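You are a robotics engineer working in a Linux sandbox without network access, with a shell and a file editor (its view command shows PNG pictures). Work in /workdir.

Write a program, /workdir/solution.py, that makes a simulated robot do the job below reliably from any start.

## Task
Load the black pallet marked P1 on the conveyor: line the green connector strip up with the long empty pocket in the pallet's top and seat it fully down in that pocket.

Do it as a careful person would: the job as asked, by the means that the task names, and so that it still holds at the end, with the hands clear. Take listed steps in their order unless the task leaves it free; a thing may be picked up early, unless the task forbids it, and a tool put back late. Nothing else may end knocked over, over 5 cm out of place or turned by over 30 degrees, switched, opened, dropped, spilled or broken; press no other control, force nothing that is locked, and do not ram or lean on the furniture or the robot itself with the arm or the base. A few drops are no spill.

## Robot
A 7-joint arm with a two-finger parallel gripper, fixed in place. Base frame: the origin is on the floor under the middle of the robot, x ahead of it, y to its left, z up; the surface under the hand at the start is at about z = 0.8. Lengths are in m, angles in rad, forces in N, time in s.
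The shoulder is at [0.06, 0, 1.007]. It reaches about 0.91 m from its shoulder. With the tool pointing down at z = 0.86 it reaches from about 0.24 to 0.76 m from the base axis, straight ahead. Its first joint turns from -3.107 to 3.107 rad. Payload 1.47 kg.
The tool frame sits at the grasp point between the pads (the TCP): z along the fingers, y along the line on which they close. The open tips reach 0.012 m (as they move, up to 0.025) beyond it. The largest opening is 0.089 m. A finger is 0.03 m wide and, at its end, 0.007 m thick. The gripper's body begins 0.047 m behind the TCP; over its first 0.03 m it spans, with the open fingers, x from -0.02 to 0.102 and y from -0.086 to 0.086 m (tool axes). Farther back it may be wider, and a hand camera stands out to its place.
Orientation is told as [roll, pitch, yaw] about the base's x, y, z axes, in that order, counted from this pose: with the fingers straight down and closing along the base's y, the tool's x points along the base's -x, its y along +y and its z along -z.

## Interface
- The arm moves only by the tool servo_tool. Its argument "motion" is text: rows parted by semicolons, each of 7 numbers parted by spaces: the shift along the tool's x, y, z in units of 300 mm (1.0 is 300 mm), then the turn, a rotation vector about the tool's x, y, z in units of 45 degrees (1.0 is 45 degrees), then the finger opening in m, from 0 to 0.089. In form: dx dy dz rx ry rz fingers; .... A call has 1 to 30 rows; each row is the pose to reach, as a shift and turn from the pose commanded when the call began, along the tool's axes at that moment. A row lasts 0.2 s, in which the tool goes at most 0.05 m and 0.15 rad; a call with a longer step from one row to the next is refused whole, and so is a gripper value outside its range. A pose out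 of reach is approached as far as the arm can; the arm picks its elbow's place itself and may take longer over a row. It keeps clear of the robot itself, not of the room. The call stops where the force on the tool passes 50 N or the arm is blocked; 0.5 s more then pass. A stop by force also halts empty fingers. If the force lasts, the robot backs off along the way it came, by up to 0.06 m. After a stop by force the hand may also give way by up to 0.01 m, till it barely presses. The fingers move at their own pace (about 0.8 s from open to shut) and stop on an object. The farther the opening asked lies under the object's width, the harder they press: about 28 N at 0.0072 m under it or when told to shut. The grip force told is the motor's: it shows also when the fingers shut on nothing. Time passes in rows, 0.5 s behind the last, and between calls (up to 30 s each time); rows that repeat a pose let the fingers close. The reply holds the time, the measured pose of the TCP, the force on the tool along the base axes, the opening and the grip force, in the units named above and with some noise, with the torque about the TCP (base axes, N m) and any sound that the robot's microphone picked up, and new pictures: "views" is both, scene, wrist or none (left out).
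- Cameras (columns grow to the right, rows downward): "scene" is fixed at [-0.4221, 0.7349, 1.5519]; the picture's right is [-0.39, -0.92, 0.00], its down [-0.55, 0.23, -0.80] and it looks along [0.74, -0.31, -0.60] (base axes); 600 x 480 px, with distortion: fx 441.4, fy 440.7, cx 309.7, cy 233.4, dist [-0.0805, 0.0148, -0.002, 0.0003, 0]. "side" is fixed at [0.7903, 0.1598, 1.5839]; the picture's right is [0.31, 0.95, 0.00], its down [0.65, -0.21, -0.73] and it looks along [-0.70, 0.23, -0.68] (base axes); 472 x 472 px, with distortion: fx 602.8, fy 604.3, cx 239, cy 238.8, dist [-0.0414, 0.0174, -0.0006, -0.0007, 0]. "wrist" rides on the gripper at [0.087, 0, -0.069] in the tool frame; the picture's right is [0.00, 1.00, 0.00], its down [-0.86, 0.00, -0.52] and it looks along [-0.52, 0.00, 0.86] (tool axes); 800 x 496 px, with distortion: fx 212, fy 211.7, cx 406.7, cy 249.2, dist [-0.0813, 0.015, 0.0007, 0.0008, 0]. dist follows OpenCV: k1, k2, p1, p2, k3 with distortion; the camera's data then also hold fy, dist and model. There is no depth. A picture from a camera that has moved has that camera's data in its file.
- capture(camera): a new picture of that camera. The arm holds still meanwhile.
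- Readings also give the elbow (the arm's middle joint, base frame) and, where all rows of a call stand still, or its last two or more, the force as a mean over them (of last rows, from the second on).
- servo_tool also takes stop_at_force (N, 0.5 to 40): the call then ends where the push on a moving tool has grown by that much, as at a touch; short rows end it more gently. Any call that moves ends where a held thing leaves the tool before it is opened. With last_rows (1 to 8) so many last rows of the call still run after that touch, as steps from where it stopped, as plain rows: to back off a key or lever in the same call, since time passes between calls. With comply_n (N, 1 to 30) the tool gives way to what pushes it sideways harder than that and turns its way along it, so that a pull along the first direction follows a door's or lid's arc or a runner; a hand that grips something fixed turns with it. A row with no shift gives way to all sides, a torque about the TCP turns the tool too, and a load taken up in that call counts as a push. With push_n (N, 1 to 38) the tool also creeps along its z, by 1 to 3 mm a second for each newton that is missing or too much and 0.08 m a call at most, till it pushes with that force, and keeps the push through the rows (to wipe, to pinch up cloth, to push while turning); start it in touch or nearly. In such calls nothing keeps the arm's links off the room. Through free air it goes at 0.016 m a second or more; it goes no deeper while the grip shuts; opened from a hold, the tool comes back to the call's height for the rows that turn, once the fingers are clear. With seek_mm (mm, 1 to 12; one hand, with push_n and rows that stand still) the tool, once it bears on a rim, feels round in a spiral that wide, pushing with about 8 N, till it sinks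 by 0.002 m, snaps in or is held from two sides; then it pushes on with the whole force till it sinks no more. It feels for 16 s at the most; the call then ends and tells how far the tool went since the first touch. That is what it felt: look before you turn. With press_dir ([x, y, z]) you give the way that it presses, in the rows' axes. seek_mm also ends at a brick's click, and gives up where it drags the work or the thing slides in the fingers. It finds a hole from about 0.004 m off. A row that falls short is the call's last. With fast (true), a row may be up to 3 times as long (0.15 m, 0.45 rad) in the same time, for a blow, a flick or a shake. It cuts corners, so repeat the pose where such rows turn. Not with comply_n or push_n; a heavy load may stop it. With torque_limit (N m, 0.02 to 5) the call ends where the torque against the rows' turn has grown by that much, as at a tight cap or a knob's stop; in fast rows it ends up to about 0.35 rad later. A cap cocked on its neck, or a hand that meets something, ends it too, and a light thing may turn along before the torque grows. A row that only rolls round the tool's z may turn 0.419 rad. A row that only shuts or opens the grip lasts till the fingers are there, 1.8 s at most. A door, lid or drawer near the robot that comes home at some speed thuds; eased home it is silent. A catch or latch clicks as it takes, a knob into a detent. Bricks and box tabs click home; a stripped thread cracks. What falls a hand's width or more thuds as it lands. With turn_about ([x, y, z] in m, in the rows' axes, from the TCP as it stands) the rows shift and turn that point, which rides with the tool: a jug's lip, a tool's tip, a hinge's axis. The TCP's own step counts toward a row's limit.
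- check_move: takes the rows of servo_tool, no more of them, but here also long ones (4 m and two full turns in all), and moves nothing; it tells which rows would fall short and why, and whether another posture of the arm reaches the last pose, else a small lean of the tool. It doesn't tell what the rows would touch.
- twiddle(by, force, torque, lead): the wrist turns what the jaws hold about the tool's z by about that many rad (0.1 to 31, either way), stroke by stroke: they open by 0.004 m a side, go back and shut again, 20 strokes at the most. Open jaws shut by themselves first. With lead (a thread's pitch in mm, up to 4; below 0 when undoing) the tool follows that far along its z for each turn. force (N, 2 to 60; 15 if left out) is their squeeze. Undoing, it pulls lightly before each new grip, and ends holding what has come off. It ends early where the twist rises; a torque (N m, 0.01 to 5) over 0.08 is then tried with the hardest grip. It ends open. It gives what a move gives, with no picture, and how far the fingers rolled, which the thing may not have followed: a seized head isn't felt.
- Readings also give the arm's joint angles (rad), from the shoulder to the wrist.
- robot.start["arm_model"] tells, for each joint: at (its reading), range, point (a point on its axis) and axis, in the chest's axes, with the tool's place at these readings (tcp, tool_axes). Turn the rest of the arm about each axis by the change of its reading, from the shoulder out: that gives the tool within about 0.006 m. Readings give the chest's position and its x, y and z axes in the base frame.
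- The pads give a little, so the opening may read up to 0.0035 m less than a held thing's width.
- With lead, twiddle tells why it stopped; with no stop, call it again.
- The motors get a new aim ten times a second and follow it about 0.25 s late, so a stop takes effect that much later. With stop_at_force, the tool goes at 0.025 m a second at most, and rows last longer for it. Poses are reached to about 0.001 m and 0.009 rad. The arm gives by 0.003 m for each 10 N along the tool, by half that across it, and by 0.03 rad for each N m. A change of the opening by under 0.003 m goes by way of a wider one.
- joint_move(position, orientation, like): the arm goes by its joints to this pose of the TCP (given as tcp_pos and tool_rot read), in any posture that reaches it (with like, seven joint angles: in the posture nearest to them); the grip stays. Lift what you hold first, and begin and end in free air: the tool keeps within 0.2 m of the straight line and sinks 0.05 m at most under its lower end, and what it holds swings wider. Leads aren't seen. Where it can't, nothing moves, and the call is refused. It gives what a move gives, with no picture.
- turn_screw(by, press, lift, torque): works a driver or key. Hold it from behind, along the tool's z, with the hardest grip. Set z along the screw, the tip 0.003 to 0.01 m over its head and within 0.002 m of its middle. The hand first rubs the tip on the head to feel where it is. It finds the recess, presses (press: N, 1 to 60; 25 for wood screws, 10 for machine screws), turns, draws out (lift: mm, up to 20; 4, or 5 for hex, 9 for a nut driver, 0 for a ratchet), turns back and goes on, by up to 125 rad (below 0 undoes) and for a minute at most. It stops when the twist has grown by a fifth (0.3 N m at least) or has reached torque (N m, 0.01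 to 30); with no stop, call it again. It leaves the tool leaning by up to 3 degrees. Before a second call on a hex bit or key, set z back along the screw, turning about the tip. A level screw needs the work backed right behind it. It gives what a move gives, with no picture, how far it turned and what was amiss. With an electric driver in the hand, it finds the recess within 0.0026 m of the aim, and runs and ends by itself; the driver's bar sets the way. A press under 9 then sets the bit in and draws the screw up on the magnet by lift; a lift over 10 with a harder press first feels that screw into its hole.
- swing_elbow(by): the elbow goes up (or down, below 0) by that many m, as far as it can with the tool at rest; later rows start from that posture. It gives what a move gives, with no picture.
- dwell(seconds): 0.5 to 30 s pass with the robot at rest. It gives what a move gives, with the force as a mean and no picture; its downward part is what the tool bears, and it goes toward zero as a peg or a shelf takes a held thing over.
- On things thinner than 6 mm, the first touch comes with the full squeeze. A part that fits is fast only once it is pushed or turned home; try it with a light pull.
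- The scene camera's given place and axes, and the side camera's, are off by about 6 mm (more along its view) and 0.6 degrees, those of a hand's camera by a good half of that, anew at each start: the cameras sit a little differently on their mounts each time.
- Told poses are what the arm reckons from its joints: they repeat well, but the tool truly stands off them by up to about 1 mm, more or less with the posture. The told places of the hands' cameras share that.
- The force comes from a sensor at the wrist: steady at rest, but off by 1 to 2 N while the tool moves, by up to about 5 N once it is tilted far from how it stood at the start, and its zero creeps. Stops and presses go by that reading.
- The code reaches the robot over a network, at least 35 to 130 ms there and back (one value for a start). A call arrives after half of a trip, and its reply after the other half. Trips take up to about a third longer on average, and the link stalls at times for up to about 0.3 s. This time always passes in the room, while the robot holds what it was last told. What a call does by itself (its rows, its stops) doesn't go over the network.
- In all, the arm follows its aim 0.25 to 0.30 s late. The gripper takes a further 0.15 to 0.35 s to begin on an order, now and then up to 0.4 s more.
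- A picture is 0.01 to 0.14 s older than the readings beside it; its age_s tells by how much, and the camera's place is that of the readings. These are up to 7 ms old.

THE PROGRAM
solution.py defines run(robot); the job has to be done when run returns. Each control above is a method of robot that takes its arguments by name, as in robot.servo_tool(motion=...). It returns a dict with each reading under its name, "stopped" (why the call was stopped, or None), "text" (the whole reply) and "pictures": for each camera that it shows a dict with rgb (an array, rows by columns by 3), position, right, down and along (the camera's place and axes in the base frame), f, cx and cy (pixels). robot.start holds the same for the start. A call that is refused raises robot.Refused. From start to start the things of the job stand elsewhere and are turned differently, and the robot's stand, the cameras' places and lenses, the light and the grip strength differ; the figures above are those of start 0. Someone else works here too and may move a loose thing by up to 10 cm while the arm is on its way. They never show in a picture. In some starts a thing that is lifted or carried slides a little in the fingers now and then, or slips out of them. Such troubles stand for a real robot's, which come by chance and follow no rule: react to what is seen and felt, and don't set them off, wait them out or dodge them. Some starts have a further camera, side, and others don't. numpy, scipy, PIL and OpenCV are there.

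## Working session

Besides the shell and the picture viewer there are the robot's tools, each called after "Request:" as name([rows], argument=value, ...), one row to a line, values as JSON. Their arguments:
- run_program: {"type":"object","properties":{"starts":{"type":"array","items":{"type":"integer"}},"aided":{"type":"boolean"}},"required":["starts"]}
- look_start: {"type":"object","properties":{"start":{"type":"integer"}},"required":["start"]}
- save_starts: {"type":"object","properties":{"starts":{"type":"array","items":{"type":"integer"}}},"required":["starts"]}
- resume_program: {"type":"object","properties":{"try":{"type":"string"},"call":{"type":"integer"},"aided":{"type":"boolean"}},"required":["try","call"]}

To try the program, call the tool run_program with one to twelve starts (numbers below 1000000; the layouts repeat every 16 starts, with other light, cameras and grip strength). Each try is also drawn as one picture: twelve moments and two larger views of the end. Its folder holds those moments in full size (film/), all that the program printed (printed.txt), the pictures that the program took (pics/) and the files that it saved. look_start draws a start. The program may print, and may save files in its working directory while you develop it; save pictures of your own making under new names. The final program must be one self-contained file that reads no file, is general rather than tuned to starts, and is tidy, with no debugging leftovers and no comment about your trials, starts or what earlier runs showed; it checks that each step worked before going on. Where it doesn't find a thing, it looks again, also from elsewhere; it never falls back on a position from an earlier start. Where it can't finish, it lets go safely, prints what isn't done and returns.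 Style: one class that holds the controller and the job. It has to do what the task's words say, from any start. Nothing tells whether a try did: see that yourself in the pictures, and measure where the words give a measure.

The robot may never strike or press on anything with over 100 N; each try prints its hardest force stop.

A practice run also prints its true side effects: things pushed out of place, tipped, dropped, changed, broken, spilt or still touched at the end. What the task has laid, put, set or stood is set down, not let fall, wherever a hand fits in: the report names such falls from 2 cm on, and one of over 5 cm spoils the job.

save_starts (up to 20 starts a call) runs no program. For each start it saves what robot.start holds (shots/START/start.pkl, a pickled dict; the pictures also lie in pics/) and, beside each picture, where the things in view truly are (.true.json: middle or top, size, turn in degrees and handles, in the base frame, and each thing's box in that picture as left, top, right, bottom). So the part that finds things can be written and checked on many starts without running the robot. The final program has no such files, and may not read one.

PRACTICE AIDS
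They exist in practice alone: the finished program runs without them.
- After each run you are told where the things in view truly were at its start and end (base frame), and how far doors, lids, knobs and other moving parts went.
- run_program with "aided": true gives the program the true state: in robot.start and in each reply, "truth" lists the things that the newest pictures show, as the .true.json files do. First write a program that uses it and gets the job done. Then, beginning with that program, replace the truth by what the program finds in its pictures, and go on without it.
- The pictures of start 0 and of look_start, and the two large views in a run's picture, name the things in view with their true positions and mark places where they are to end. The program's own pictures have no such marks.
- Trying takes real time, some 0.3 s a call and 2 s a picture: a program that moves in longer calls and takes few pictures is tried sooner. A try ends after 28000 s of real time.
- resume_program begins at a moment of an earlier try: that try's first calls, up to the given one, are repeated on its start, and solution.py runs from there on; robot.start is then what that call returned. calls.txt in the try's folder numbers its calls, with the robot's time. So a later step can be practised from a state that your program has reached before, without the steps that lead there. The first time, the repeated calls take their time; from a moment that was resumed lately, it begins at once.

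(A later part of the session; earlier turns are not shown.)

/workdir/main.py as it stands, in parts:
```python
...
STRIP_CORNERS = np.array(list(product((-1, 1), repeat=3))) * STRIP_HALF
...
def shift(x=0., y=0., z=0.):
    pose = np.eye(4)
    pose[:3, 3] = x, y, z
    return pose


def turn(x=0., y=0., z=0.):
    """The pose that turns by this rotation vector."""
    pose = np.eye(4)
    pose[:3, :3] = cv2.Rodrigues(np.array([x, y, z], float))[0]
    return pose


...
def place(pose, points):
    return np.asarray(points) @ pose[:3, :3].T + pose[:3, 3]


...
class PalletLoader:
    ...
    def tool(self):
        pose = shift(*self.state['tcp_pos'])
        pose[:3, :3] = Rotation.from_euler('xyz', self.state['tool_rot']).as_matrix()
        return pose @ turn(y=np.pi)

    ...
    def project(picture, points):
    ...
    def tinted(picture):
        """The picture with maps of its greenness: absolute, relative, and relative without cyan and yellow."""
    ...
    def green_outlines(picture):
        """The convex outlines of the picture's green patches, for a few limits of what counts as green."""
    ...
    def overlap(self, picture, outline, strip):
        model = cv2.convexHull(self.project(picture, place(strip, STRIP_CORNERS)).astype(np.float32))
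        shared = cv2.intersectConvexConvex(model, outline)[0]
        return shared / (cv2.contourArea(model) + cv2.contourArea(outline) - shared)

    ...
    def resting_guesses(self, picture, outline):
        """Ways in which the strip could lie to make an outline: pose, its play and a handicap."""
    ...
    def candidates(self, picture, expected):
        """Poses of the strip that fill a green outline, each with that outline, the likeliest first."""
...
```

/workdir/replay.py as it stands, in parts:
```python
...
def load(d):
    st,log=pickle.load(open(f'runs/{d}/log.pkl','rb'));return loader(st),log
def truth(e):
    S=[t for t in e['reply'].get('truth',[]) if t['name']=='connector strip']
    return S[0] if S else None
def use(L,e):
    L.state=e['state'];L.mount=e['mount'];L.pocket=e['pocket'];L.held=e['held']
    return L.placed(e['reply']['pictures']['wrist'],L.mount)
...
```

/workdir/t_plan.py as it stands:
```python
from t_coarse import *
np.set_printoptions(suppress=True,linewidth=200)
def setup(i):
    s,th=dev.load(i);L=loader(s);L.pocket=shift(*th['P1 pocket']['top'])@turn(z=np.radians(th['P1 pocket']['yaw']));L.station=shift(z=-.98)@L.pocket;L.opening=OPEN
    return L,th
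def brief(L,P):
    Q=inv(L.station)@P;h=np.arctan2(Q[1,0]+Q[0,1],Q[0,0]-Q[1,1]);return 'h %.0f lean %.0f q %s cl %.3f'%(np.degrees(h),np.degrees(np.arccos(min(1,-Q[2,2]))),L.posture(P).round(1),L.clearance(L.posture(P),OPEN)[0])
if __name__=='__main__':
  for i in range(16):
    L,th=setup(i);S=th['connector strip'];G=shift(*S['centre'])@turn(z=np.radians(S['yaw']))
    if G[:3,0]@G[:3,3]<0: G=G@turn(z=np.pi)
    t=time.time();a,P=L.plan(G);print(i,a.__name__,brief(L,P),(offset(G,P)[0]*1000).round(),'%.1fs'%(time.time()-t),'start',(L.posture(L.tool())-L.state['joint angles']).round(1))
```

View /workdir/runs/018_start242/film.png

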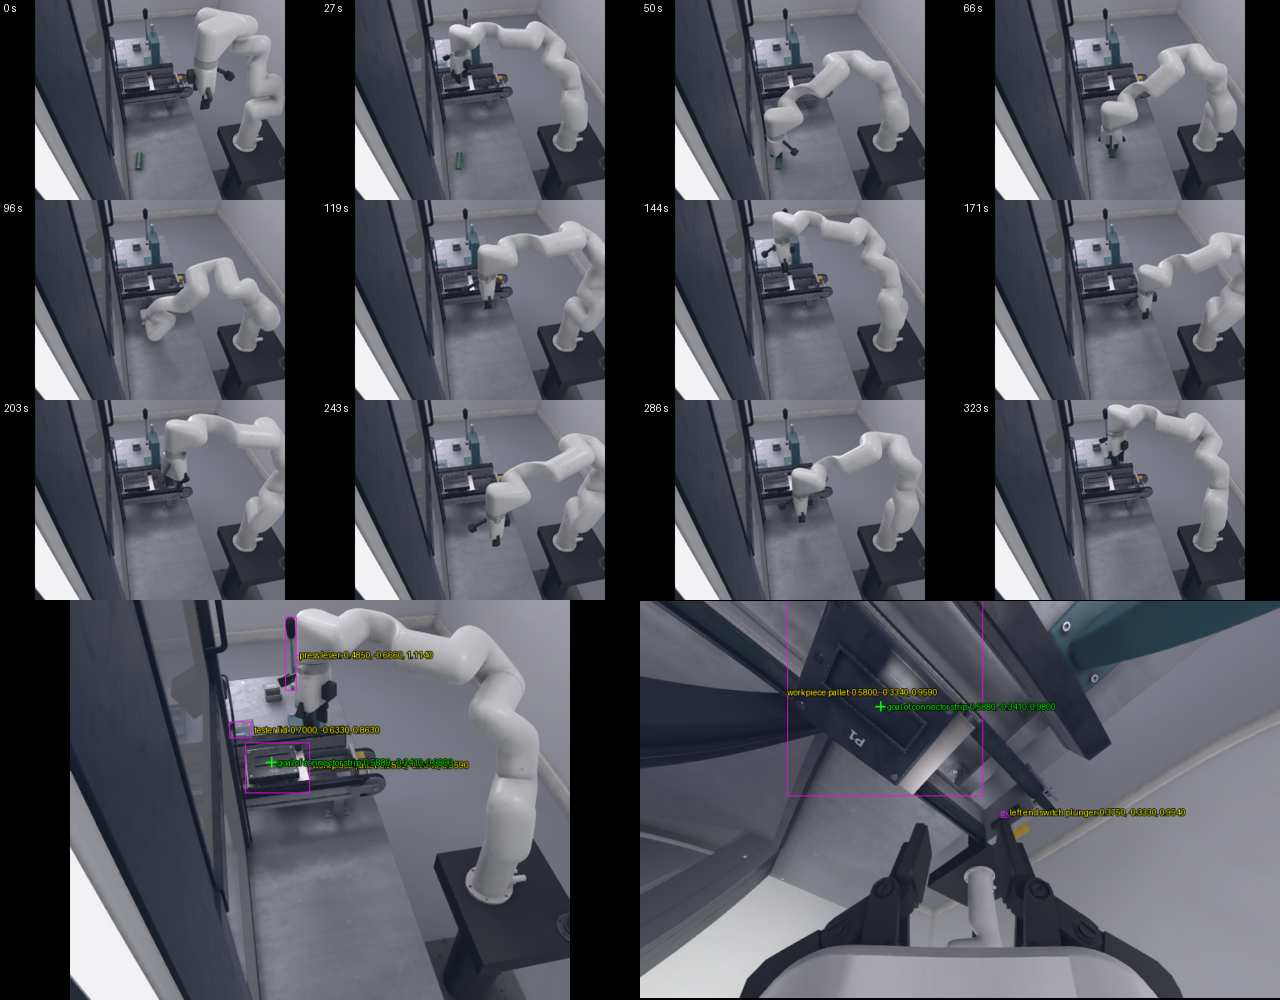

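```bash
cd /workdir && cat t_moved.py; cat t_coarse.py | head -40; timeout 500 python t_moved.py 2>&1 | tail -30
```

```text
import os;os.environ['OMP_NUM_THREADS']=os.environ['OPENBLAS_NUM_THREADS']='1'
from t_plan import *
import multiprocessing as mp
def one(i):
    L,th=setup(i);S=th['connector strip'];c=place(inv(L.station),S['centre']);y0=np.radians(S['yaw'])-np.arctan2(L.station[1,0],L.station[0,0]);out=[];bad=[]
    for a in np.radians(range(0,360,30)):
      for dy in (-.5,.5):
        p=c+(.1*np.cos(a),.1*np.sin(a),0);G=L.station@shift(*p)@turn(z=y0+dy);K=place(inv(L.station)@G,STRIP_CORNERS)
        if K[:,0].max()>.098 or p[0]<-.3 or K[:,1].min()<.07: out.append('-');continue
        try: out.append(L.plan(G)[0].__name__[0])
        except RuntimeError: out.append('X');bad.append((*p[:2].round(2).tolist(),round(np.degrees(y0+dy)),round(norm(G[:2,3]),2).item()))
    return '%2d %s %s %s'%(i,c[:2].round(2),''.join(out),bad)
with mp.Pool(2) as p:
    for r in p.imap(one,range(16)): print(r,flush=True)
import sys,time,types
from main import *
import dev
def loader(start):
    return PalletLoader(types.SimpleNamespace(start=start,Refused=KeyError))
if __name__=='__main__':
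  for i in map(int,sys.argv[1:]):
    s,th=dev.load(i);L=loader(s);T=shift(*th['P1 pocket']['top'])@turn(z=np.radians(th['P1 pocket']['yaw']))
    out=[]
    for cams in (('scene','wrist'),('scene','wrist','side')):
        t=time.time();P,lead=L.spot_pallet([L.placed(s['pictures'][c]) for c in cams]);o=offset(T,P)
        out.append('%s %.0f lead %.2f %.1fs'%((o[:2]*1000).round(),np.degrees(o[5]),lead,time.time()-t))
    print(i,' | '.join(out),flush=True)
 0 [-0.08  0.47] pspppppppppppppppppppppp []
 1 [0.01 0.31] ----s-sspspppppppppps--- []
 2 [0.04 0.39] ------ssppppppppppps---- []
 3 [-0.14  0.26] pppppppppppppppppppppppp []
 4 [-0.13  0.36] pppppppppppppppppppppppp []
 5 [-0.24  0.32] pppppppppp------pppppppp []
 6 [-0.02  0.23] ----psppppppppppppsssp-- []
 7 [-0.23  0.35] pppppppppp------pppppppp []
 8 [-0.09  0.26] pppppppppppppppppppppppp []
 9 [-0.2   0.27] pppppppppppppppppppppppp []
10 [-0.08  0.61] sXXXXXsssspspppppppppsss [(0.02, 0.61, 122, 0.87), (0.01, 0.66, 64, 0.89), (0.01, 0.66, 122, 0.89), (-0.03, 0.69, 64, 0.89), (-0.03, 0.69, 122, 0.89)]
11 [-0.06  0.42] sssssssspspsppppppppppss []
12 [-0.13  0.28] pppppppppppppppppppppppp []
13 [0.03 0.32] ------spppppppppppps---- []
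14 [-0.04  0.2 ] -spspppppppppppp------ss []
15 [-0.26  0.14] sspppppp---------------- []
```

```bash
cd /workdir && cp main.py main_v5.py && cp main.py solution.py && python -m py_compile solution.py && wc solution.py && awk 'length>120' solution.py | wc -l && grep -n "truth\|open(\|pickle\|import" solution.py
```

```text
  983  6454 53922 solution.py
0
7:from itertools import product
9:import cv2
10:import numpy as np
11:from numpy.linalg import inv, norm
12:from scipy.ndimage import map_coordinates
13:from scipy.optimize import least_squares
14:from scipy.spatial.transform import Rotation
```

Request:
run_program(starts=[320,321,322,323,324,325,326,327])

```text
start 320: the program ran to its end; ended at 93 s after 55 calls; force stops 0; side effects: none; picture: runs/019_start320/film.png
truly, at the start (base frame, m): connector strip middle [0.054, 0.659, 0.807], turned -63.0 degrees; P1 pocket top [0.444, 0.386, 0.98], turned 45.0 degrees
truly, at the end (base frame, m): connector strip middle [0.445, 0.387, 0.987], turned -135.0 degrees; P1 pocket top [0.444, 0.386, 0.98], turned 45.0 degrees; left end switch plunger middle [0.289, 0.242, 0.954], slid to -0.0 (shut 0.0, open 0.004); workpiece pallet middle [0.434, 0.386, 0.959], turned 45.0 degrees; press lever middle [0.602, 0.084, 1.114], turned to -0.0 degrees (shut 0.0, open 100.0)
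truly, parts that move: press lever turns from 0 (shut) to 100 (open) degrees: -0 at the start, -0 to -0 on the way, -0 at the end; press ram slides from 0 (shut) to 52 (open) mm: 0 at the start, 0 to 0 on the way, 0 at the end; tester lid turns from 0 (shut) to 100 (open) degrees: -0 at the start, -0 to -0 on the way, -0 at the end; left end switch plunger slides from 0 (shut) to 4 (open) mm: -0 at the start, -0 to -0 on the way, -0 at the end; test button slides from 0 (shut) to 4 (open) mm: -0 at the start, -0 to -0 on the way, -0 at the end
Setback: the strip was not between the fingers.
Done: the strip is seated in P1.

start 321: the program ran to its end; ended at 183 s after 151 calls; force stops 0; side effects: none; picture: runs/019_start321/film.png
truly, at the start (base frame, m): connector strip middle [0.163, 0.752, 0.807], turned -10.0 degrees; P1 pocket top [0.374, 0.528, 0.98], turned 45.0 degrees; left end switch plunger middle [0.218, 0.383, 0.954], slid to -0.0 (shut 0.0, open 0.004)
truly, at the end (base frame, m): connector strip middle [0.373, 0.528, 0.987], turned -135.0 degrees; P1 pocket top [0.374, 0.528, 0.98], turned 45.0 degrees; left end switch plunger middle [0.218, 0.383, 0.954], slid to -0.0 (shut 0.0, open 0.004); workpiece pallet middle [0.363, 0.528, 0.959], turned 45.0 degrees; press lever middle [0.531, 0.226, 1.114], turned to -0.0 degrees (shut 0.0, open 100.0)
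truly, parts that move: left end switch plunger slides from 0 (shut) to 4 (open) mm: -0 at the start, -0 to -0 on the way, -0 at the end; press lever turns from 0 (shut) to 100 (open) degrees: -0 at the start, -0 to -0 on the way, -0 at the end; press ram slides from 0 (shut) to 52 (open) mm: 0 at the start, 0 to 0 on the way, 0 at the end; tester lid turns from 0 (shut) to 100 (open) degrees: -0 at the start, -0 to -0 on the way, -0 at the end; test button slides from 0 (shut) to 4 (open) mm: -0 at the start, -0 to -0 on the way, -0 at the end
Setback: the strip would not go down into the pocket.
Done: the strip is seated in P1.

start 322: the program ran to its end; ended at 107 s after 62 calls; force stops 0; side effects: none; picture: runs/019_start322/film.png
truly, at the start (base frame, m): connector strip middle [0.629, 0.047, 0.807], turned -100.0 degrees; P1 pocket top [0.588, -0.341, 0.98], turned 0.0 degrees
truly, at the end (base frame, m): connector strip middle [0.588, -0.341, 0.987], turned 179.0 degrees; P1 pocket top [0.588, -0.341, 0.98], turned 0.0 degrees; left end switch plunger middle [0.375, -0.333, 0.954], slid to -0.0 (shut 0.0, open 0.004); workpiece pallet middle [0.58, -0.334, 0.959], turned 0.0 degrees; press lever middle [0.485, -0.666, 1.114], turned to -0.0 degrees (shut 0.0, open 100.0)
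truly, parts that move: left end switch plunger slides from 0 (shut) to 4 (open) mm: -0 at the start, -0 to -0 on the way, -0 at the end; press lever turns from 0 (shut) to 100 (open) degrees: -0 at the start, -0 to -0 on the way, -0 at the end; press ram slides from 0 (shut) to 52 (open) mm: 0 at the start, 0 to 0 on the way, 0 at the end; tester lid turns from 0 (shut) to 100 (open) degrees: -0 at the start, -0 to -0 on the way, -0 at the end; test button slides from 0 (shut) to 4 (open) mm: -0 at the start, -0 to -0 on the way, -0 at the end
Done: the strip is seated in P1.

start 323: the program ran to its end; ended at 84 s after 50 calls; force stops 0; side effects: none; picture: runs/019_start323/film.png
truly, at the start (base frame, m): connector strip middle [0.163, 0.611, 0.807], turned -13.0 degrees; P1 pocket top [0.445, 0.528, 0.98], turned 45.0 degrees; left end switch plunger middle [0.289, 0.383, 0.954], slid to -0.0 (shut 0.0, open 0.004)
truly, at the end (base frame, m): connector strip middle [0.444, 0.528, 0.987], turned 45.0 degrees; P1 pocket top [0.445, 0.528, 0.98], turned 45.0 degrees; left end switch plunger middle [0.289, 0.383, 0.954], slid to -0.0 (shut 0.0, open 0.004); workpiece pallet middle [0.434, 0.527, 0.959], turned 45.0 degrees; press lever middle [0.602, 0.225, 1.114], turned to -0.0 degrees (shut 0.0, open 100.0)
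truly, parts that move: left end switch plunger slides from 0 (shut) to 4 (open) mm: -0 at the start, -0 to -0 on the way, -0 at the end; press lever turns from 0 (shut) to 100 (open) degrees: -0 at the start, -0 to -0 on the way, -0 at the end; press ram slides from 0 (shut) to 52 (open) mm: 0 at the start, 0 to 0 on the way, 0 at the end; tester lid turns from 0 (shut) to 100 (open) degrees: -0 at the start, -0 to -0 on the way, -0 at the end; test button slides from 0 (shut) to 4 (open) mm: -0 at the start, -0 to -0 on the way, -0 at the end
Done: the strip is seated in P1.

start 324: the program ran to its end; ended at 99 s after 61 calls; force stops 0; side effects: none; picture: runs/019_start324/film.png
truly, at the start (base frame, m): connector strip middle [0.062, 0.586, 0.807], turned -94.0 degrees; P1 pocket top [0.409, 0.422, 0.98], turned 45.0 degrees; press lever middle [0.566, 0.119, 1.114], turned to -0.0 degrees (shut 0.0, open 100.0); workpiece pallet middle [0.399, 0.421, 0.959], turned 45.0 degrees; press ram middle [0.562, 0.067, 0.995], slid to 0.0 (shut 0.0, open 0.052)
truly, at the end (base frame, m): connector strip middle [0.409, 0.422, 0.987], turned -135.0 degrees; P1 pocket top [0.409, 0.422, 0.98], turned 45.0 degrees; left end switch plunger middle [0.253, 0.277, 0.954], slid to -0.0 (shut 0.0, open 0.004); workpiece pallet middle [0.399, 0.421, 0.959], turned 45.0 degrees; press lever middle [0.566, 0.119, 1.114], turned to -0.0 degrees (shut 0.0, open 100.0)
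truly, parts that move: press lever turns from 0 (shut) to 100 (open) degrees: -0 at the start, -0 to -0 on the way, -0 at the end; press ram slides from 0 (shut) to 52 (open) mm: 0 at the start, 0 to 0 on the way, 0 at the end; tester lid turns from 0 (shut) to 100 (open) degrees: -0 at the start, -0 to -0 on the way, -0 at the end; left end switch plunger slides from 0 (shut) to 4 (open) mm: -0 at the start, -0 to -0 on the way, -0 at the end; test button slides from 0 (shut) to 4 (open) mm: -0 at the start, -0 to -0 on the way, -0 at the end
Setback: the strip slipped out of the fingers.
Done: the strip is seated in P1.

start 325: the program ran to its end; ended at 126 s after 90 calls; force stops 0; side effects: none; picture: runs/019_start325/film.png
truly, at the start (base frame, m): connector strip middle [0.345, 0.38, 0.807], turned -132.0 degrees; P1 pocket top [0.588, 0.059, 0.98], turned 0.0 degrees; left end switch plunger middle [0.375, 0.067, 0.954], slid to -0.0 (shut 0.0, open 0.004)
truly, at the end (base frame, m): connector strip middle [0.588, 0.059, 0.987], turned 180.0 degrees; P1 pocket top [0.588, 0.059, 0.98], turned 0.0 degrees; left end switch plunger middle [0.375, 0.067, 0.954], slid to -0.0 (shut 0.0, open 0.004); workpiece pallet middle [0.58, 0.066, 0.959], turned 0.0 degrees; press lever middle [0.485, -0.266, 1.114], turned to -0.0 degrees (shut 0.0, open 100.0)
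truly, parts that move: left end switch plunger slides from 0 (shut) to 4 (open) mm: -0 at the start, -0 to -0 on the way, -0 at the end; press lever turns from 0 (shut) to 100 (open) degrees: -0 at the start, -0 to -0 on the way, -0 at the end; press ram slides from 0 (shut) to 52 (open) mm: 0 at the start, 0 to 0 on the way, 0 at the end; tester lid turns from 0 (shut) to 100 (open) degrees: -0 at the start, -0 to -0 on the way, -0 at the end; test button slides from 0 (shut) to 4 (open) mm: -0 at the start, -0 to -0 on the way, -0 at the end
Setback: the strip slipped out of the fingers.
Setback: the strip has slid down in the fingers.
Setback: the strip slipped out of the fingers.
Setback: the strip slipped out of the fingers.
Done: the strip is seated in P1.

start 326: the program ran to its end; ended at 95 s after 65 calls; force stops 0; side effects: none; picture: runs/019_start326/film.png
truly, at the start (base frame, m): connector strip middle [0.163, 0.642, 0.807], turned -44.0 degrees; P1 pocket top [0.338, 0.492, 0.98], turned 45.0 degrees; workpiece pallet middle [0.328, 0.492, 0.959], turned 45.0 degrees; press lever middle [0.496, 0.19, 1.114], turned to -0.0 degrees (shut 0.0, open 100.0); press ram middle [0.491, 0.138, 0.995], slid to 0.0 (shut 0.0, open 0.052)
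truly, at the end (base frame, m): connector strip middle [0.339, 0.493, 0.987], turned -135.0 degrees; P1 pocket top [0.338, 0.493, 0.98], turned 45.0 degrees; left end switch plunger middle [0.182, 0.348, 0.954], slid to -0.0 (shut 0.0, open 0.004); workpiece pallet middle [0.328, 0.492, 0.959], turned 45.0 degrees; press lever middle [0.496, 0.19, 1.114], turned to -0.0 degrees (shut 0.0, open 100.0)
truly, parts that move: press lever turns from 0 (shut) to 100 (open) degrees: -0 at the start, -0 to -0 on the way, -0 at the end; press ram slides from 0 (shut) to 52 (open) mm: 0 at the start, 0 to 0 on the way, 0 at the end; tester lid turns from 0 (shut) to 100 (open) degrees: -0 at the start, -0 to -0 on the way, -0 at the end; left end switch plunger slides from 0 (shut) to 4 (open) mm: -0 at the start, -0 to -0 on the way, -0 at the end; test button slides from 0 (shut) to 4 (open) mm: -0 at the start, -0 to -0 on the way, -0 at the end
Setback: the strip was not between the fingers.
Done: the strip is seated in P1.

start 327: the program ran to its end; ended at 97 s after 63 calls; force stops 0; side effects: none; picture: runs/019_start327/film.png
truly, at the start (base frame, m): connector strip middle [0.141, 0.504, 0.807], turned 175.0 degrees; P1 pocket top [0.551, 0.422, 0.98], turned 45.0 degrees; press lever middle [0.708, 0.119, 1.114], turned to -0.0 degrees (shut 0.0, open 100.0); press ram middle [0.704, 0.067, 0.995], slid to 0.0 (shut 0.0, open 0.052)
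truly, at the end (base frame, m): connector strip middle [0.551, 0.422, 0.987], turned -135.0 degrees; P1 pocket top [0.551, 0.422, 0.98], turned 45.0 degrees; left end switch plunger middle [0.395, 0.277, 0.954], slid to -0.0 (shut 0.0, open 0.004); workpiece pallet middle [0.54, 0.421, 0.959], turned 45.0 degrees; press lever middle [0.708, 0.119, 1.114], turned to -0.0 degrees (shut 0.0, open 100.0)
truly, parts that move: press lever turns from 0 (shut) to 100 (open) degrees: -0 at the start, -0 to -0 on the way, -0 at the end; press ram slides from 0 (shut) to 52 (open) mm: 0 at the start, 0 to 0 on the way, 0 at the end; tester lid turns from 0 (shut) to 100 (open) degrees: -0 at the start, -0 to -0 on the way, -0 at the end; left end switch plunger slides from 0 (shut) to 4 (open) mm: -0 at the start, -0 to -0 on the way, -0 at the end; test button slides from 0 (shut) to 4 (open) mm: -0 at the start, -0 to -0 on the way, -0 at the end
Setback: the strip has slid down in the fingers.
Setback: the strip slipped out of the fingers.
Done: the strip is seated in P1.
```

View /workdir/runs/019_start321/film.png

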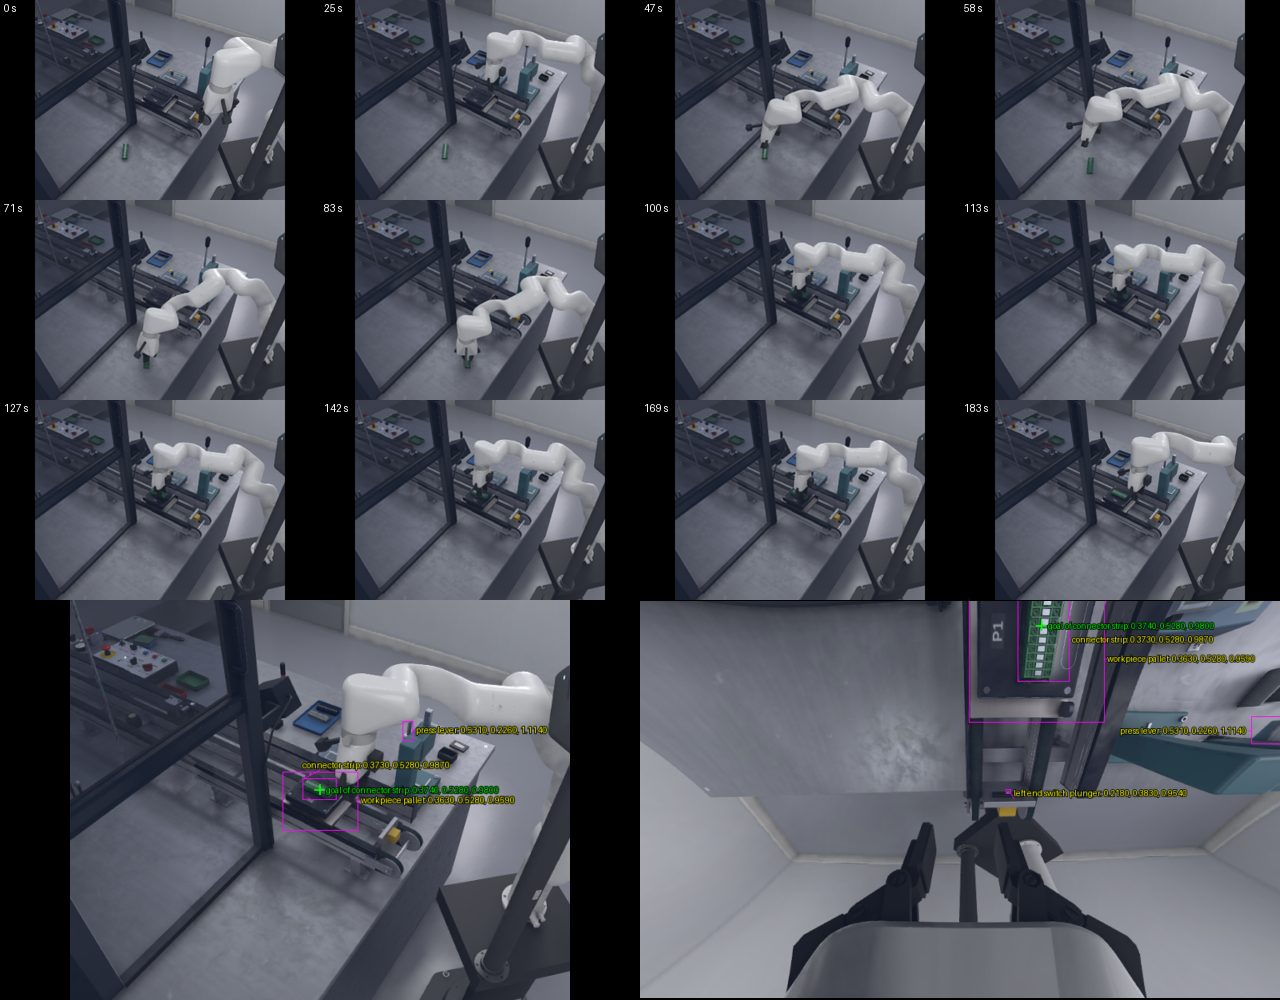

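```bash
cd /workdir && cat runs/019_start321/calls.txt | tr '\n' ';' | cut -c1-4000; cat tracer.py; cat main.py tracer.py > solution.py
```

```text
1 2.0 s servo_tool;2 15.5 s servo_tool;3 15.5 s capture;4 17.6 s servo_tool;5 17.6 s capture;6 25.3 s servo_tool;7 25.4 s capture;8 27.8 s servo_tool;9 27.9 s capture;10 30.1 s servo_tool;11 30.2 s capture;12 32.4 s servo_tool;13 32.5 s capture;14 34.7 s servo_tool;15 34.8 s capture;16 37.2 s servo_tool;17 37.4 s capture;18 40.5 s capture;19 45.1 s servo_tool;20 45.1 s capture;21 46.8 s servo_tool;22 46.9 s capture;23 49.1 s servo_tool;24 51.9 s servo_tool;25 53.2 s servo_tool;26 54.6 s servo_tool;27 56.6 s servo_tool;28 57.6 s servo_tool;29 57.7 s capture;30 61.4 s servo_tool;31 61.4 s capture;32 63.4 s servo_tool;33 66.2 s servo_tool;34 67.8 s servo_tool;35 71.4 s servo_tool;36 72.8 s servo_tool;37 74.6 s servo_tool;38 75.5 s servo_tool;39 75.6 s capture;40 77.1 s joint_move;41 78.1 s servo_tool;42 78.1 s capture;43 79.4 s servo_tool;44 81.2 s servo_tool;45 81.2 s capture;46 83.0 s servo_tool;47 84.4 s servo_tool;48 84.4 s capture;49 89.2 s servo_tool;50 89.3 s capture;51 94.6 s servo_tool;52 94.6 s capture;53 95.6 s servo_tool;54 96.4 s servo_tool;55 96.4 s capture;56 99.4 s servo_tool;57 99.5 s capture;58 100.4 s servo_tool;59 100.4 s capture;60 101.3 s servo_tool;61 101.4 s capture;62 102.5 s servo_tool;63 102.5 s capture;64 105.6 s servo_tool;65 105.6 s capture;66 106.5 s servo_tool;67 106.6 s capture;68 107.5 s servo_tool;69 107.5 s capture;70 108.5 s servo_tool;71 108.5 s capture;72 109.5 s servo_tool;73 109.6 s capture;74 112.7 s servo_tool;75 112.8 s capture;76 113.6 s servo_tool;77 113.7 s capture;78 114.6 s servo_tool;79 114.7 s capture;80 115.6 s servo_tool;81 115.7 s capture;82 116.6 s servo_tool;83 116.7 s capture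;84 119.6 s servo_tool;85 119.7 s capture;86 120.6 s servo_tool;87 120.6 s capture;88 121.5 s servo_tool;89 121.5 s capture;90 124.7 s servo_tool;91 124.7 s capture;92 125.6 s servo_tool;93 125.7 s capture;94 126.6 s servo_tool;95 126.6 s capture;96 129.6 s servo_tool;97 129.6 s capture;98 130.5 s servo_tool;99 130.5 s capture;100 131.4 s servo_tool;101 131.5 s capture;102 132.5 s servo_tool;103 132.5 s capture;104 135.2 s servo_tool;105 135.3 s capture;106 136.2 s servo_tool;107 136.3 s capture;108 138.0 s servo_tool;109 139.6 s servo_tool;110 140.6 s servo_tool;111 142.4 s servo_tool;112 142.4 s capture;113 143.9 s joint_move;114 144.9 s servo_tool;115 145.0 s capture;116 147.2 s servo_tool;117 147.3 s capture;118 151.0 s servo_tool;119 151.0 s capture;120 153.6 s servo_tool;121 153.6 s capture;122 154.6 s servo_tool;123 156.3 s servo_tool;124 156.4 s capture;125 158.2 s servo_tool;126 159.3 s servo_tool;127 159.4 s capture;128 160.5 s servo_tool;129 160.6 s capture;130 161.5 s servo_tool;131 162.3 s servo_tool;132 162.3 s capture;133 163.2 s servo_tool;134 163.3 s capture;135 164.2 s servo_tool;136 164.3 s capture;137 165.2 s servo_tool;138 165.2 s capture;139 168.7 s servo_tool;140 168.7 s capture;141 170.4 s servo_tool;142 171.4 s servo_tool;143 173.1 s servo_tool;144 173.2 s capture;145 174.3 s servo_tool;146 174.4 s capture;147 176.8 s servo_tool;148 176.8 s capture;149 180.5 s servo_tool;150 180.5 s capture;151 183.1 s servo_tool;


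import pickle
np.set_printoptions(suppress=True, linewidth=200)
class Proxy:
    def __init__(s, robot):
        s.r = robot; s.start = robot.start; s.Refused = robot.Refused; s.log = []; s.stack = []; s.last = robot.start; s.strip = None; s.lines = []
        s.note(robot.start)
    def note(s, reply):
        for t in reply.get('truth', []):
            if t['name'] == 'connector strip': s.strip = t
    def __getattr__(s, name):
        def call(**kw):
            reply = getattr(s.r, name)(**kw); s.note(reply)
            if 'tcp_pos' in reply: s.last = reply
            s.log.append(dict(kind=name, stack=list(s.stack), kw=kw, reply=reply, state=s.last, mount=s.L.mount.copy(), pocket=s.L.pocket, held=s.L.held))
            txt = reply['text']
            odd = [l for l in txt.split('\n') if any(k in l for k in ('leant', 'out of reach', 'blocked', 'left the tool', 'sound'))]
            if odd: s.say('   ! call %d %s %s' % (len(s.log), '/'.join(s.stack), odd))
            return reply
        return call
    def say(s, t): s.lines.append(t)
def traced(P, L, name):
    f = getattr(L, name)
    def g(*a, **k):
        P.stack.append(name); n = len(P.log); out = 'raise'
        try:
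            r = f(*a, **k); out = r if isinstance(r, (bool, np.bool_, type(None))) else ''
            return r
        except RuntimeError as e:
            out = 'RAISE %s' % e; raise
        finally:
            P.stack.pop()
            if name not in QUIET and len(P.log) > n:
                S = P.strip; w = ''
                if S and L.station is not None:
                    w = 'strip %s yaw %.1f tilt %s' % (place(inv(L.station), S['centre']).round(4), (S['yaw'] - np.degrees(np.arctan2(L.station[1, 0], L.station[0, 0])) + 90) % 180 - 90, S['tilt'])
                P.say('%s%s calls %d-%d t %.0f -> %s %s q %s' % (' ' * len(P.stack), name, n + 1, len(P.log), P.last['time_s'], out, w, np.round(P.last['joint angles'], 1)))
    setattr(L, name, g)
QUIET = ('travel', 'straight', 'sight_held', 'set_fingers', 'release', 'fetch')
def run(robot):
    P = Proxy(robot); L = PalletLoader(P); P.L = L
    for name in ('find_pallet', 'find_strip', 'slide', 'pick', 'set_down', 'carry', 'insert', 'seated') + QUIET: traced(P, L, name)
    try: SCENARIO(L) if 'SCENARIO' in globals() else L.run()
    finally:
        pickle.dump((robot.start, P.log), open('log.pkl', 'wb')); open('trace.txt', 'w').write('\n'.join(P.lines) + '\n')
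```

Request:
run_program(starts=[321], aided=true)

```text
start 321: the program ran to its end; ended at 689 s after 381 calls; force stops 0; side effects: none; picture: runs/020_start321/film.png
truly, at the start (base frame, m): connector strip middle [0.163, 0.752, 0.807], turned -10.0 degrees; P1 pocket top [0.374, 0.528, 0.98], turned 45.0 degrees; left end switch plunger middle [0.218, 0.383, 0.954], slid to -0.0 (shut 0.0, open 0.004)
truly, at the end (base frame, m): connector strip middle [0.132, 0.845, 0.807], turned -24.0 degrees; P1 pocket top [0.374, 0.528, 0.98], turned 45.0 degrees; left end switch plunger middle [0.218, 0.383, 0.954], slid to -0.0 (shut 0.0, open 0.004); workpiece pallet middle [0.363, 0.528, 0.959], turned 45.0 degrees; press lever middle [0.531, 0.226, 1.114], turned to -0.0 degrees (shut 0.0, open 100.0)
truly, parts that move: left end switch plunger slides from 0 (shut) to 4 (open) mm: -0 at the start, -0 to -0 on the way, -0 at the end; press lever turns from 0 (shut) to 100 (open) degrees: -0 at the start, -0 to -0 on the way, -0 at the end; press ram slides from 0 (shut) to 52 (open) mm: 0 at the start, 0 to 0 on the way, 0 at the end; tester lid turns from 0 (shut) to 100 (open) degrees: -0 at the start, -0 to -0 on the way, -0 at the end; test button slides from 0 (shut) to 4 (open) mm: -0 at the start, -0 to -0 on the way, -0 at the end
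longer where it was.
Setback: the strip is no longer where it was.
Setback: the strip is no longer where it was.
Setback: the strip is no longer where it was.
Setback: the strip is no longer where it was.
Setback: the strip is no longer where it was.
Setback: the strip is no longer where it was.
Setback: the strip is no longer where it was.
Setback: the strip is no longer where it was.
Setback: the strip is no longer where it was.
Setback: the strip is no longer where it was.
Setback: the strip is no longer where it was.
Setback: the strip is no longer where it was.
Setback: the strip is no longer where it was.
Setback: the strip is no longer where it was.
Setback: the strip is no longer where it was.
Setback: the strip is no longer where it was.
Setback: the strip is no longer where it was.
Setback: the strip is no longer where it was.
Setback: the strip is no longer where it was.
Setback: the strip is no longer where it was.
Setback: the strip is no longer where it was.
Setback: the strip is no longer where it was.
Setback: the strip is no longer where it was.
Setback: the strip is no longer where it was.
Setback: the strip is no longer where it was.
Setback: the strip is no longer where it was.
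Setback: the strip is no longer where it was.
Setback: the strip is no longer where it was.
Setback: the strip is no longer where it was.
Setback: the strip is no longer where it was.
Setback: the strip is no longer where it was.
Setback: the strip is no longer where it was.
Setback: the strip is no longer where it was.
Setback: the strip is no longer where it was.
Setback: the strip is no longer where it was.
Setback: the strip is no longer where it was.
Setback: the strip is no longer where it was.
Setback: the strip is no longer where it was.
Setback: the strip is no longer where it was.
Setback: the strip is no longer where it was.
Setback: the strip is no longer where it was.
Setback: the strip is no longer where it was.
Setback: the strip is no longer where it was.
Setback: the strip is no longer where it was.
Setback: the strip is no longer where it was.
Setback: the strip is no longer where it was.
Setback: the strip is no longer where it was.
Setback: the strip is no longer where it was.
Setback: the strip is no longer where it was.
Setback: the strip is no longer where it was.
Setback: the strip is no longer where it was.
Setback: the strip is no longer where it was.
Setback: the strip is no longer where it was.
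Not done: the strip is not seated in P1.
```

```bash
cd /workdir && head -30 runs/020_start321/trace.txt | cut -c1-170; cat > t_x.py <<'EOF'
from replay import *
L,log=load(sys.argv[1]);a,b=map(int,sys.argv[2:4])
for k,e in enumerate(log,1):
    if not (a<=k<=b): continue
    L.state=e['state'];r=e['reply'];S=truth(e)
    st=shift(z=-e['pocket'][2,3])@e['pocket']
    T=inv(st)@L.tool()
    print(k,e['kind'],'/'.join(e['stack']),(T[:3,3]*1000).round(0),'z',T[:3,2].round(2),r.get('force'),r.get('width'),(r.get('stopped') or '')[:30], None if S is None else (place(inv(st),S['centre'])*1000).round(0), None if S is None else S['yaw'])
EOF
python t_x.py 020_start321 18 50
```

```text
find_pallet calls 2-17 t 36 -> True strip [0.0032 0.31   0.807 ] yaw -53.8 tilt 0 q [ 1.   0.1 -0.1  1.8  0.5  1.1 -0.1]
find_strip calls 18-18 t 36 ->  strip [0.0032 0.31   0.807 ] yaw -53.8 tilt 0 q [ 1.   0.1 -0.1  1.8  0.5  1.1 -0.1]
 slide calls 23-26 t 55 -> None strip [0.0452 0.3985 0.807 ] yaw -67.8 tilt 0 q [ 1.5  1.  -0.1  0.9 -0.1  1.1  0.7]
find_strip calls 29-29 t 58 ->  strip [0.0452 0.3985 0.807 ] yaw -67.8 tilt 0 q [ 1.5  0.9 -0.1  0.9 -0.1  1.1  0.7]
find_strip calls 32-35 t 69 ->  strip [0.0452 0.3985 0.807 ] yaw -67.8 tilt 0 q [1.5 0.6 0.  1.  0.  1.6 0.7]
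find_strip calls 38-41 t 80 ->  strip [0.0452 0.3985 0.807 ] yaw -67.8 tilt 0 q [ 1.4  0.6  0.1  1.  -0.   1.6  0.7]
find_strip calls 44-47 t 90 ->  strip [0.0452 0.3985 0.807 ] yaw -67.8 tilt 0 q [ 1.4  0.6  0.1  1.  -0.   1.6  0.7]
find_strip calls 50-53 t 102 ->  strip [0.0452 0.3985 0.807 ] yaw -67.8 tilt 0 q [ 1.4  0.6  0.1  1.  -0.   1.6  0.7]
find_strip calls 56-59 t 114 ->  strip [0.0452 0.3985 0.807 ] yaw -67.8 tilt 0 q [ 1.4  0.6  0.1  1.  -0.   1.6  0.7]
find_strip calls 62-65 t 125 ->  strip [0.0452 0.3985 0.807 ] yaw -67.8 tilt 0 q [ 1.4  0.6  0.1  1.  -0.   1.6  0.7]
find_strip calls 68-71 t 136 ->  strip [0.0452 0.3985 0.807 ] yaw -67.8 tilt 0 q [ 1.4  0.6  0.1  1.  -0.   1.6  0.7]
find_strip calls 74-77 t 147 ->  strip [0.0452 0.3985 0.807 ] yaw -67.8 tilt 0 q [ 1.4  0.6  0.1  1.  -0.   1.6  0.7]
find_strip calls 80-83 t 159 ->  strip [0.0452 0.3985 0.807 ] yaw -67.8 tilt 0 q [ 1.4  0.6  0.1  1.  -0.   1.6  0.7]
find_strip calls 86-89 t 169 ->  strip [0.0452 0.3985 0.807 ] yaw -67.8 tilt 0 q [ 1.4  0.6  0.1  1.  -0.   1.6  0.7]
find_strip calls 92-95 t 181 ->  strip [0.0452 0.3985 0.807 ] yaw -67.8 tilt 0 q [ 1.4  0.6  0.1  1.  -0.   1.6  0.7]
find_strip calls 98-101 t 191 ->  strip [0.0452 0.3985 0.807 ] yaw -67.8 tilt 0 q [ 1.4  0.6  0.1  1.  -0.   1.6  0.7]
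find_strip calls 104-107 t 203 ->  strip [0.0452 0.3985 0.807 ] yaw -67.8 tilt 0 q [ 1.4  0.6  0.1  1.  -0.   1.6  0.7]
find_strip calls 110-113 t 215 ->  strip [0.0452 0.3985 0.807 ] yaw -67.8 tilt 0 q [ 1.4  0.6  0.1  1.  -0.   1.6  0.7]
find_strip calls 116-119 t 227 ->  strip [0.0452 0.3985 0.807 ] yaw -67.8 tilt 0 q [ 1.4  0.6  0.1  1.  -0.   1.6  0.7]
find_strip calls 122-125 t 239 ->  strip [0.0452 0.3985 0.807 ] yaw -67.8 tilt 0 q [ 1.4  0.6  0.1  1.  -0.   1.6  0.7]
find_strip calls 128-131 t 250 ->  strip [0.0452 0.3985 0.807 ] yaw -67.8 tilt 0 q [ 1.4  0.6  0.1  1.  -0.   1.6  0.7]
find_strip calls 134-137 t 262 ->  strip [0.0452 0.3985 0.807 ] yaw -67.8 tilt 0 q [ 1.4  0.6  0.1  1.  -0.   1.6  0.7]
find_strip calls 140-143 t 274 ->  strip [0.0452 0.3985 0.807 ] yaw -67.8 tilt 0 q [ 1.4  0.6  0.1  1.  -0.   1.6  0.7]
find_strip calls 146-149 t 286 ->  strip [0.0452 0.3985 0.807 ] yaw -67.8 tilt 0 q [ 1.4  0.6  0.1  1.  -0.   1.6  0.7]
find_strip calls 152-155 t 296 ->  strip [0.0452 0.3985 0.807 ] yaw -67.8 tilt 0 q [ 1.4  0.6  0.1  1.  -0.   1.6  0.7]
find_strip calls 158-161 t 307 ->  strip [0.0452 0.3985 0.807 ] yaw -67.8 tilt 0 q [ 1.4  0.6  0.1  1.  -0.   1.6  0.7]
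find_strip calls 164-167 t 318 ->  strip [0.0452 0.3985 0.807 ] yaw -67.8 tilt 0 q [ 1.4  0.6  0.1  1.  -0.   1.6  0.7]
find_strip calls 170-173 t 330 ->  strip [0.0452 0.3985 0.807 ] yaw -67.8 tilt 0 q [ 1.4  0.6  0.1  1.  -0.   1.6  0.7]
find_strip calls 176-179 t 342 ->  strip [0.0452 0.3985 0.807 ] yaw -67.8 tilt 0 q [ 1.4  0.6  0.1  1.  -0.   1.6  0.7]
find_strip calls 182-185 t 353 ->  strip [0.0452 0.3985 0.807 ] yaw -67.8 tilt 0 q [ 1.4  0.6  0.1  1.  -0.   1.6  0.7]
18 capture find_strip [ -44.  -11. 1030.] z [ 0.14  0.4  -0.91] None None  [  3. 310. 807.] -10.0
19 servo_tool fetch/travel [  5. 306. 900.] z [ 0.24  0.16 -0.96] [0.1, -0.3, 0.4] 0.0458  [  3. 310. 807.] -10.0
20 capture fetch [  5. 306. 900.] z [ 0.24  0.16 -0.96] None None  [  3. 310. 807.] -10.0
21 servo_tool fetch/travel [ -2. 308. 901.] z [ 0.29  0.03 -0.96] [0.0, -0.3, 0.1] 0.0458  [  3. 310. 807.] -10.0
22 capture fetch [ -2. 308. 901.] z [ 0.29  0.03 -0.96] None None  [  3. 310. 807.] -10.0
23 servo_tool fetch/slide/set_fingers [ -2. 308. 901.] z [ 0.29  0.03 -0.96] [-0.1, -0.3, -0.1] 0.0  [  3. 310. 807.] -10.0
24 servo_tool fetch/slide/straight [ 12. 309. 848.] z [ 0.3   0.02 -0.95] [-0.3, -0.2, 0.0] 0.0  [ 45. 399. 807.] -24.0
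25 servo_tool fetch/slide/straight [ 11. 310. 839.] z [ 0.29  0.03 -0.96] [0.1, -0.3, 0.1] 0.0  [ 45. 399. 807.] -24.0
26 servo_tool fetch/slide/straight [ -1. 308. 897.] z [ 0.29  0.03 -0.96] [-0.2, -0.3, -0.7] 0.0  [ 45. 399. 807.] -24.0
27 servo_tool set_fingers [ -1. 308. 897.] z [ 0.29  0.03 -0.96] [-0.3, -0.1, 0.2] 0.0455  [ 45. 399. 807.] -24.0
28 servo_tool straight [ -7. 308. 916.] z [ 0.29  0.03 -0.96] [-0.2, -0.3, -0.3] 0.0455  [ 45. 399. 807.] -24.0
29 capture find_strip [ -7. 308. 916.] z [ 0.29  0.03 -0.96] None None  [ 45. 399. 807.] -24.0
30 servo_tool fetch/travel [  2. 388. 872.] z [ 0.92 -0.14 -0.37] [0.2, -0.3, -0.2] 0.0455  [ 45. 399. 807.] -24.0
31 capture fetch [  2. 388. 872.] z [ 0.92 -0.14 -0.37] None None  [ 45. 399. 807.] -24.0
32 capture find_strip [  2. 388. 872.] z [ 0.92 -0.14 -0.37] None None  [ 45. 399. 807.] -24.0
33 joint_move find_strip/travel [-121.  250. 1051.] z [ 0.  0. -1.] [0.1, 0.1, 0.1] 0.0455  [ 45. 399. 807.] -24.0
34 servo_tool find_strip/travel [-120.  250. 1049.] z [-0.  0. -1.] [0.0, 0.0, -0.2] 0.0455  [ 45. 399. 807.] -24.0
35 capture find_strip [-120.  250. 1049.] z [-0.  0. -1.] None None  [ 45. 399. 807.] -24.0
36 servo_tool fetch/travel [  1. 387. 873.] z [ 0.92 -0.14 -0.36] [-0.1, -0.1, -0.1] 0.0455  [ 45. 399. 807.] -24.0
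37 capture fetch [  1. 387. 873.] z [ 0.92 -0.14 -0.36] None None  [ 45. 399. 807.] -24.0
38 capture find_strip [  1. 387. 873.] z [ 0.92 -0.14 -0.36] None None  [ 45. 399. 807.] -24.0
39 joint_move find_strip/travel [-121.  250. 1050.] z [ 0.  0. -1.] [0.2, 0.1, -0.1] 0.0455  [ 45. 399. 807.] -24.0
40 servo_tool find_strip/travel [-120.  250. 1050.] z [-0. -0. -1.] [0.0, -0.1, -0.1] 0.0455  [ 45. 399. 807.] -24.0
41 capture find_strip [-120.  250. 1050.] z [-0. -0. -1.] None None  [ 45. 399. 807.] -24.0
42 servo_tool fetch/travel [  1. 386. 872.] z [ 0.92 -0.14 -0.36] [0.4, 0.0, 0.2] 0.0455  [ 45. 399. 807.] -24.0
43 capture fetch [  1. 386. 872.] z [ 0.92 -0.14 -0.36] None None  [ 45. 399. 807.] -24.0
44 capture find_strip [  1. 386. 872.] z [ 0.92 -0.14 -0.36] None None  [ 45. 399. 807.] -24.0
45 joint_move find_strip/travel [-120.  250. 1050.] z [ 0. -0. -1.] [0.2, -0.2, -0.3] 0.0455  [ 45. 399. 807.] -24.0
46 servo_tool find_strip/travel [-120.  250. 1050.] z [-0.    0.01 -1.  ] [0.2, -0.3, -0.1] 0.0455  [ 45. 399. 807.] -24.0
47 capture find_strip [-120.  250. 1050.] z [-0.    0.01 -1.  ] None None  [ 45. 399. 807.] -24.0
48 servo_tool fetch/travel [  0. 385. 872.] z [ 0.92 -0.14 -0.36] [0.4, -0.6, 0.1] 0.0455  [ 45. 399. 807.] -24.0
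49 capture fetch [  0. 385. 872.] z [ 0.92 -0.14 -0.36] None None  [ 45. 399. 807.] -24.0
50 capture find_strip [  0. 385. 872.] z [ 0.92 -0.14 -0.36] None None  [ 45. 399. 807.] -24.0
```

```bash
cd /workdir && python replay.py 020_start321 18 50 | grep -v '/' 
```

```text
18    see [4.6 4.1 0.4] [-0.  -0.1 -1.5] tilt 0 iou 0.90 | pocket [   9.2  308.7 -171.7] [ -0.1  -0.1 -55.3] foot -179.1 [0.8, 0.815]
20    see [ 1.4 -0.9  0.3] [-0.   0.  -1.6] tilt 0 iou 0.93 | pocket [   3.3  308.3 -171.8] [ -0.    0.  -55.4] foot -179.3 [0.8, 0.815]
22    see [2.1 0.1 0.3] [-0.1 -0.  -1.4] tilt 0 iou 0.96 | pocket [   4.5  308.4 -171.8] [ -0.1   0.  -55.2] foot -179.3 [0.8, 0.815]
27 set_fingers [ -0.8 308.5 -81.7] [-0.3, -0.1, 0.2] [0.02, -0.04, -0.02] 0.0455 
28 straight [ -6.8 307.9 -62.7] [-0.2, -0.3, -0.3] [0.06, -0.02, -0.01] 0.0455 
29    see [3.5 2.7 0.4] [-0.  -0.1 -0.8] tilt 0 iou 0.95 | pocket [  49.1  396.3 -171.8] [ -0.1  -0.  -68.6] foot -179.2 [0.8, 0.815]
31    none
32    none
35    see [4.7 1.7 0.4] [ 0.  -0.1 -0.8] tilt 0 iou 0.98 | pocket [  48.6  394.8 -171.7] [ -0.   -0.1 -68.7] foot -179.2 [0.8, 0.815]
37    none
38    none
41    see [4.7 1.8 0.4] [-0.  -0.1 -0.9] tilt 0 iou 0.97 | pocket [  48.6  394.9 -171.7] [ -0.   -0.1 -68.7] foot -179.2 [0.8, 0.815]
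43    none
44    none
47    see [5.1 1.8 0.4] [-0.  -0.1 -0.9] tilt 0 iou 0.97 | pocket [  48.8  394.5 -171.7] [ -0.   -0.1 -68.7] foot -179.2 [0.8, 0.815]
49    none
50    none
```

```bash
cd /workdir && cat > t_y.py <<'EOF'
from replay import *
L,log=load('020_start321')
ims=[]
for k in (31,35):
    e=log[k-1];pic=use(L,e);S=truth(e);G=shift(*S['centre'])@turn(z=np.radians(S['yaw']))
    im=pic['rgb'].copy();tp=L.tinted(pic)
    for p in L.project(pic,place(G,STRIP_CORNERS)): cv2.circle(im,tuple(int(x) for x in p),2,(255,0,0),-1)
    for o in L.green_outlines(tp):
        cv2.polylines(im,[o.astype(np.int32)],True,(255,255,0),1);print(k,cv2.contourArea(o),'guesses',len(list(L.resting_guesses(tp,o))),pic['pose'][:3,3])
    print([round(L.overlap(tp,o,s),2) for s,o in L.candidates(tp,G)])
    ims.append(im)
cv2.imwrite('pics/y.png',np.vstack(ims)[...,::-1])
EOF
python t_y.py
```

```text
31 2856.0 guesses 2 [0.08095384 0.78562659 0.9831329 ]
31 2856.0 guesses 2 [0.08095384 0.78562659 0.9831329 ]
31 3006.0 guesses 2 [0.08095384 0.78562659 0.9831329 ]
31 71.0 guesses 0 [0.08095384 0.78562659 0.9831329 ]
31 2670.5 guesses 2 [0.08095384 0.78562659 0.9831329 ]
[0.77, 0.62, 0.77, 0.62, 0.77, 0.62, 0.74, 0.63]
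35 2864.0 guesses 2 [0.18296791 0.6843856  1.12069064]
35 2864.0 guesses 2 [0.18296791 0.6843856  1.12069064]
35 2968.0 guesses 2 [0.18296791 0.6843856  1.12069064]
35 2689.0 guesses 2 [0.18296791 0.6843856  1.12069064]
[0.98, 0.75, 0.98, 0.75, 0.96, 0.73, 0.94, 0.77]
```

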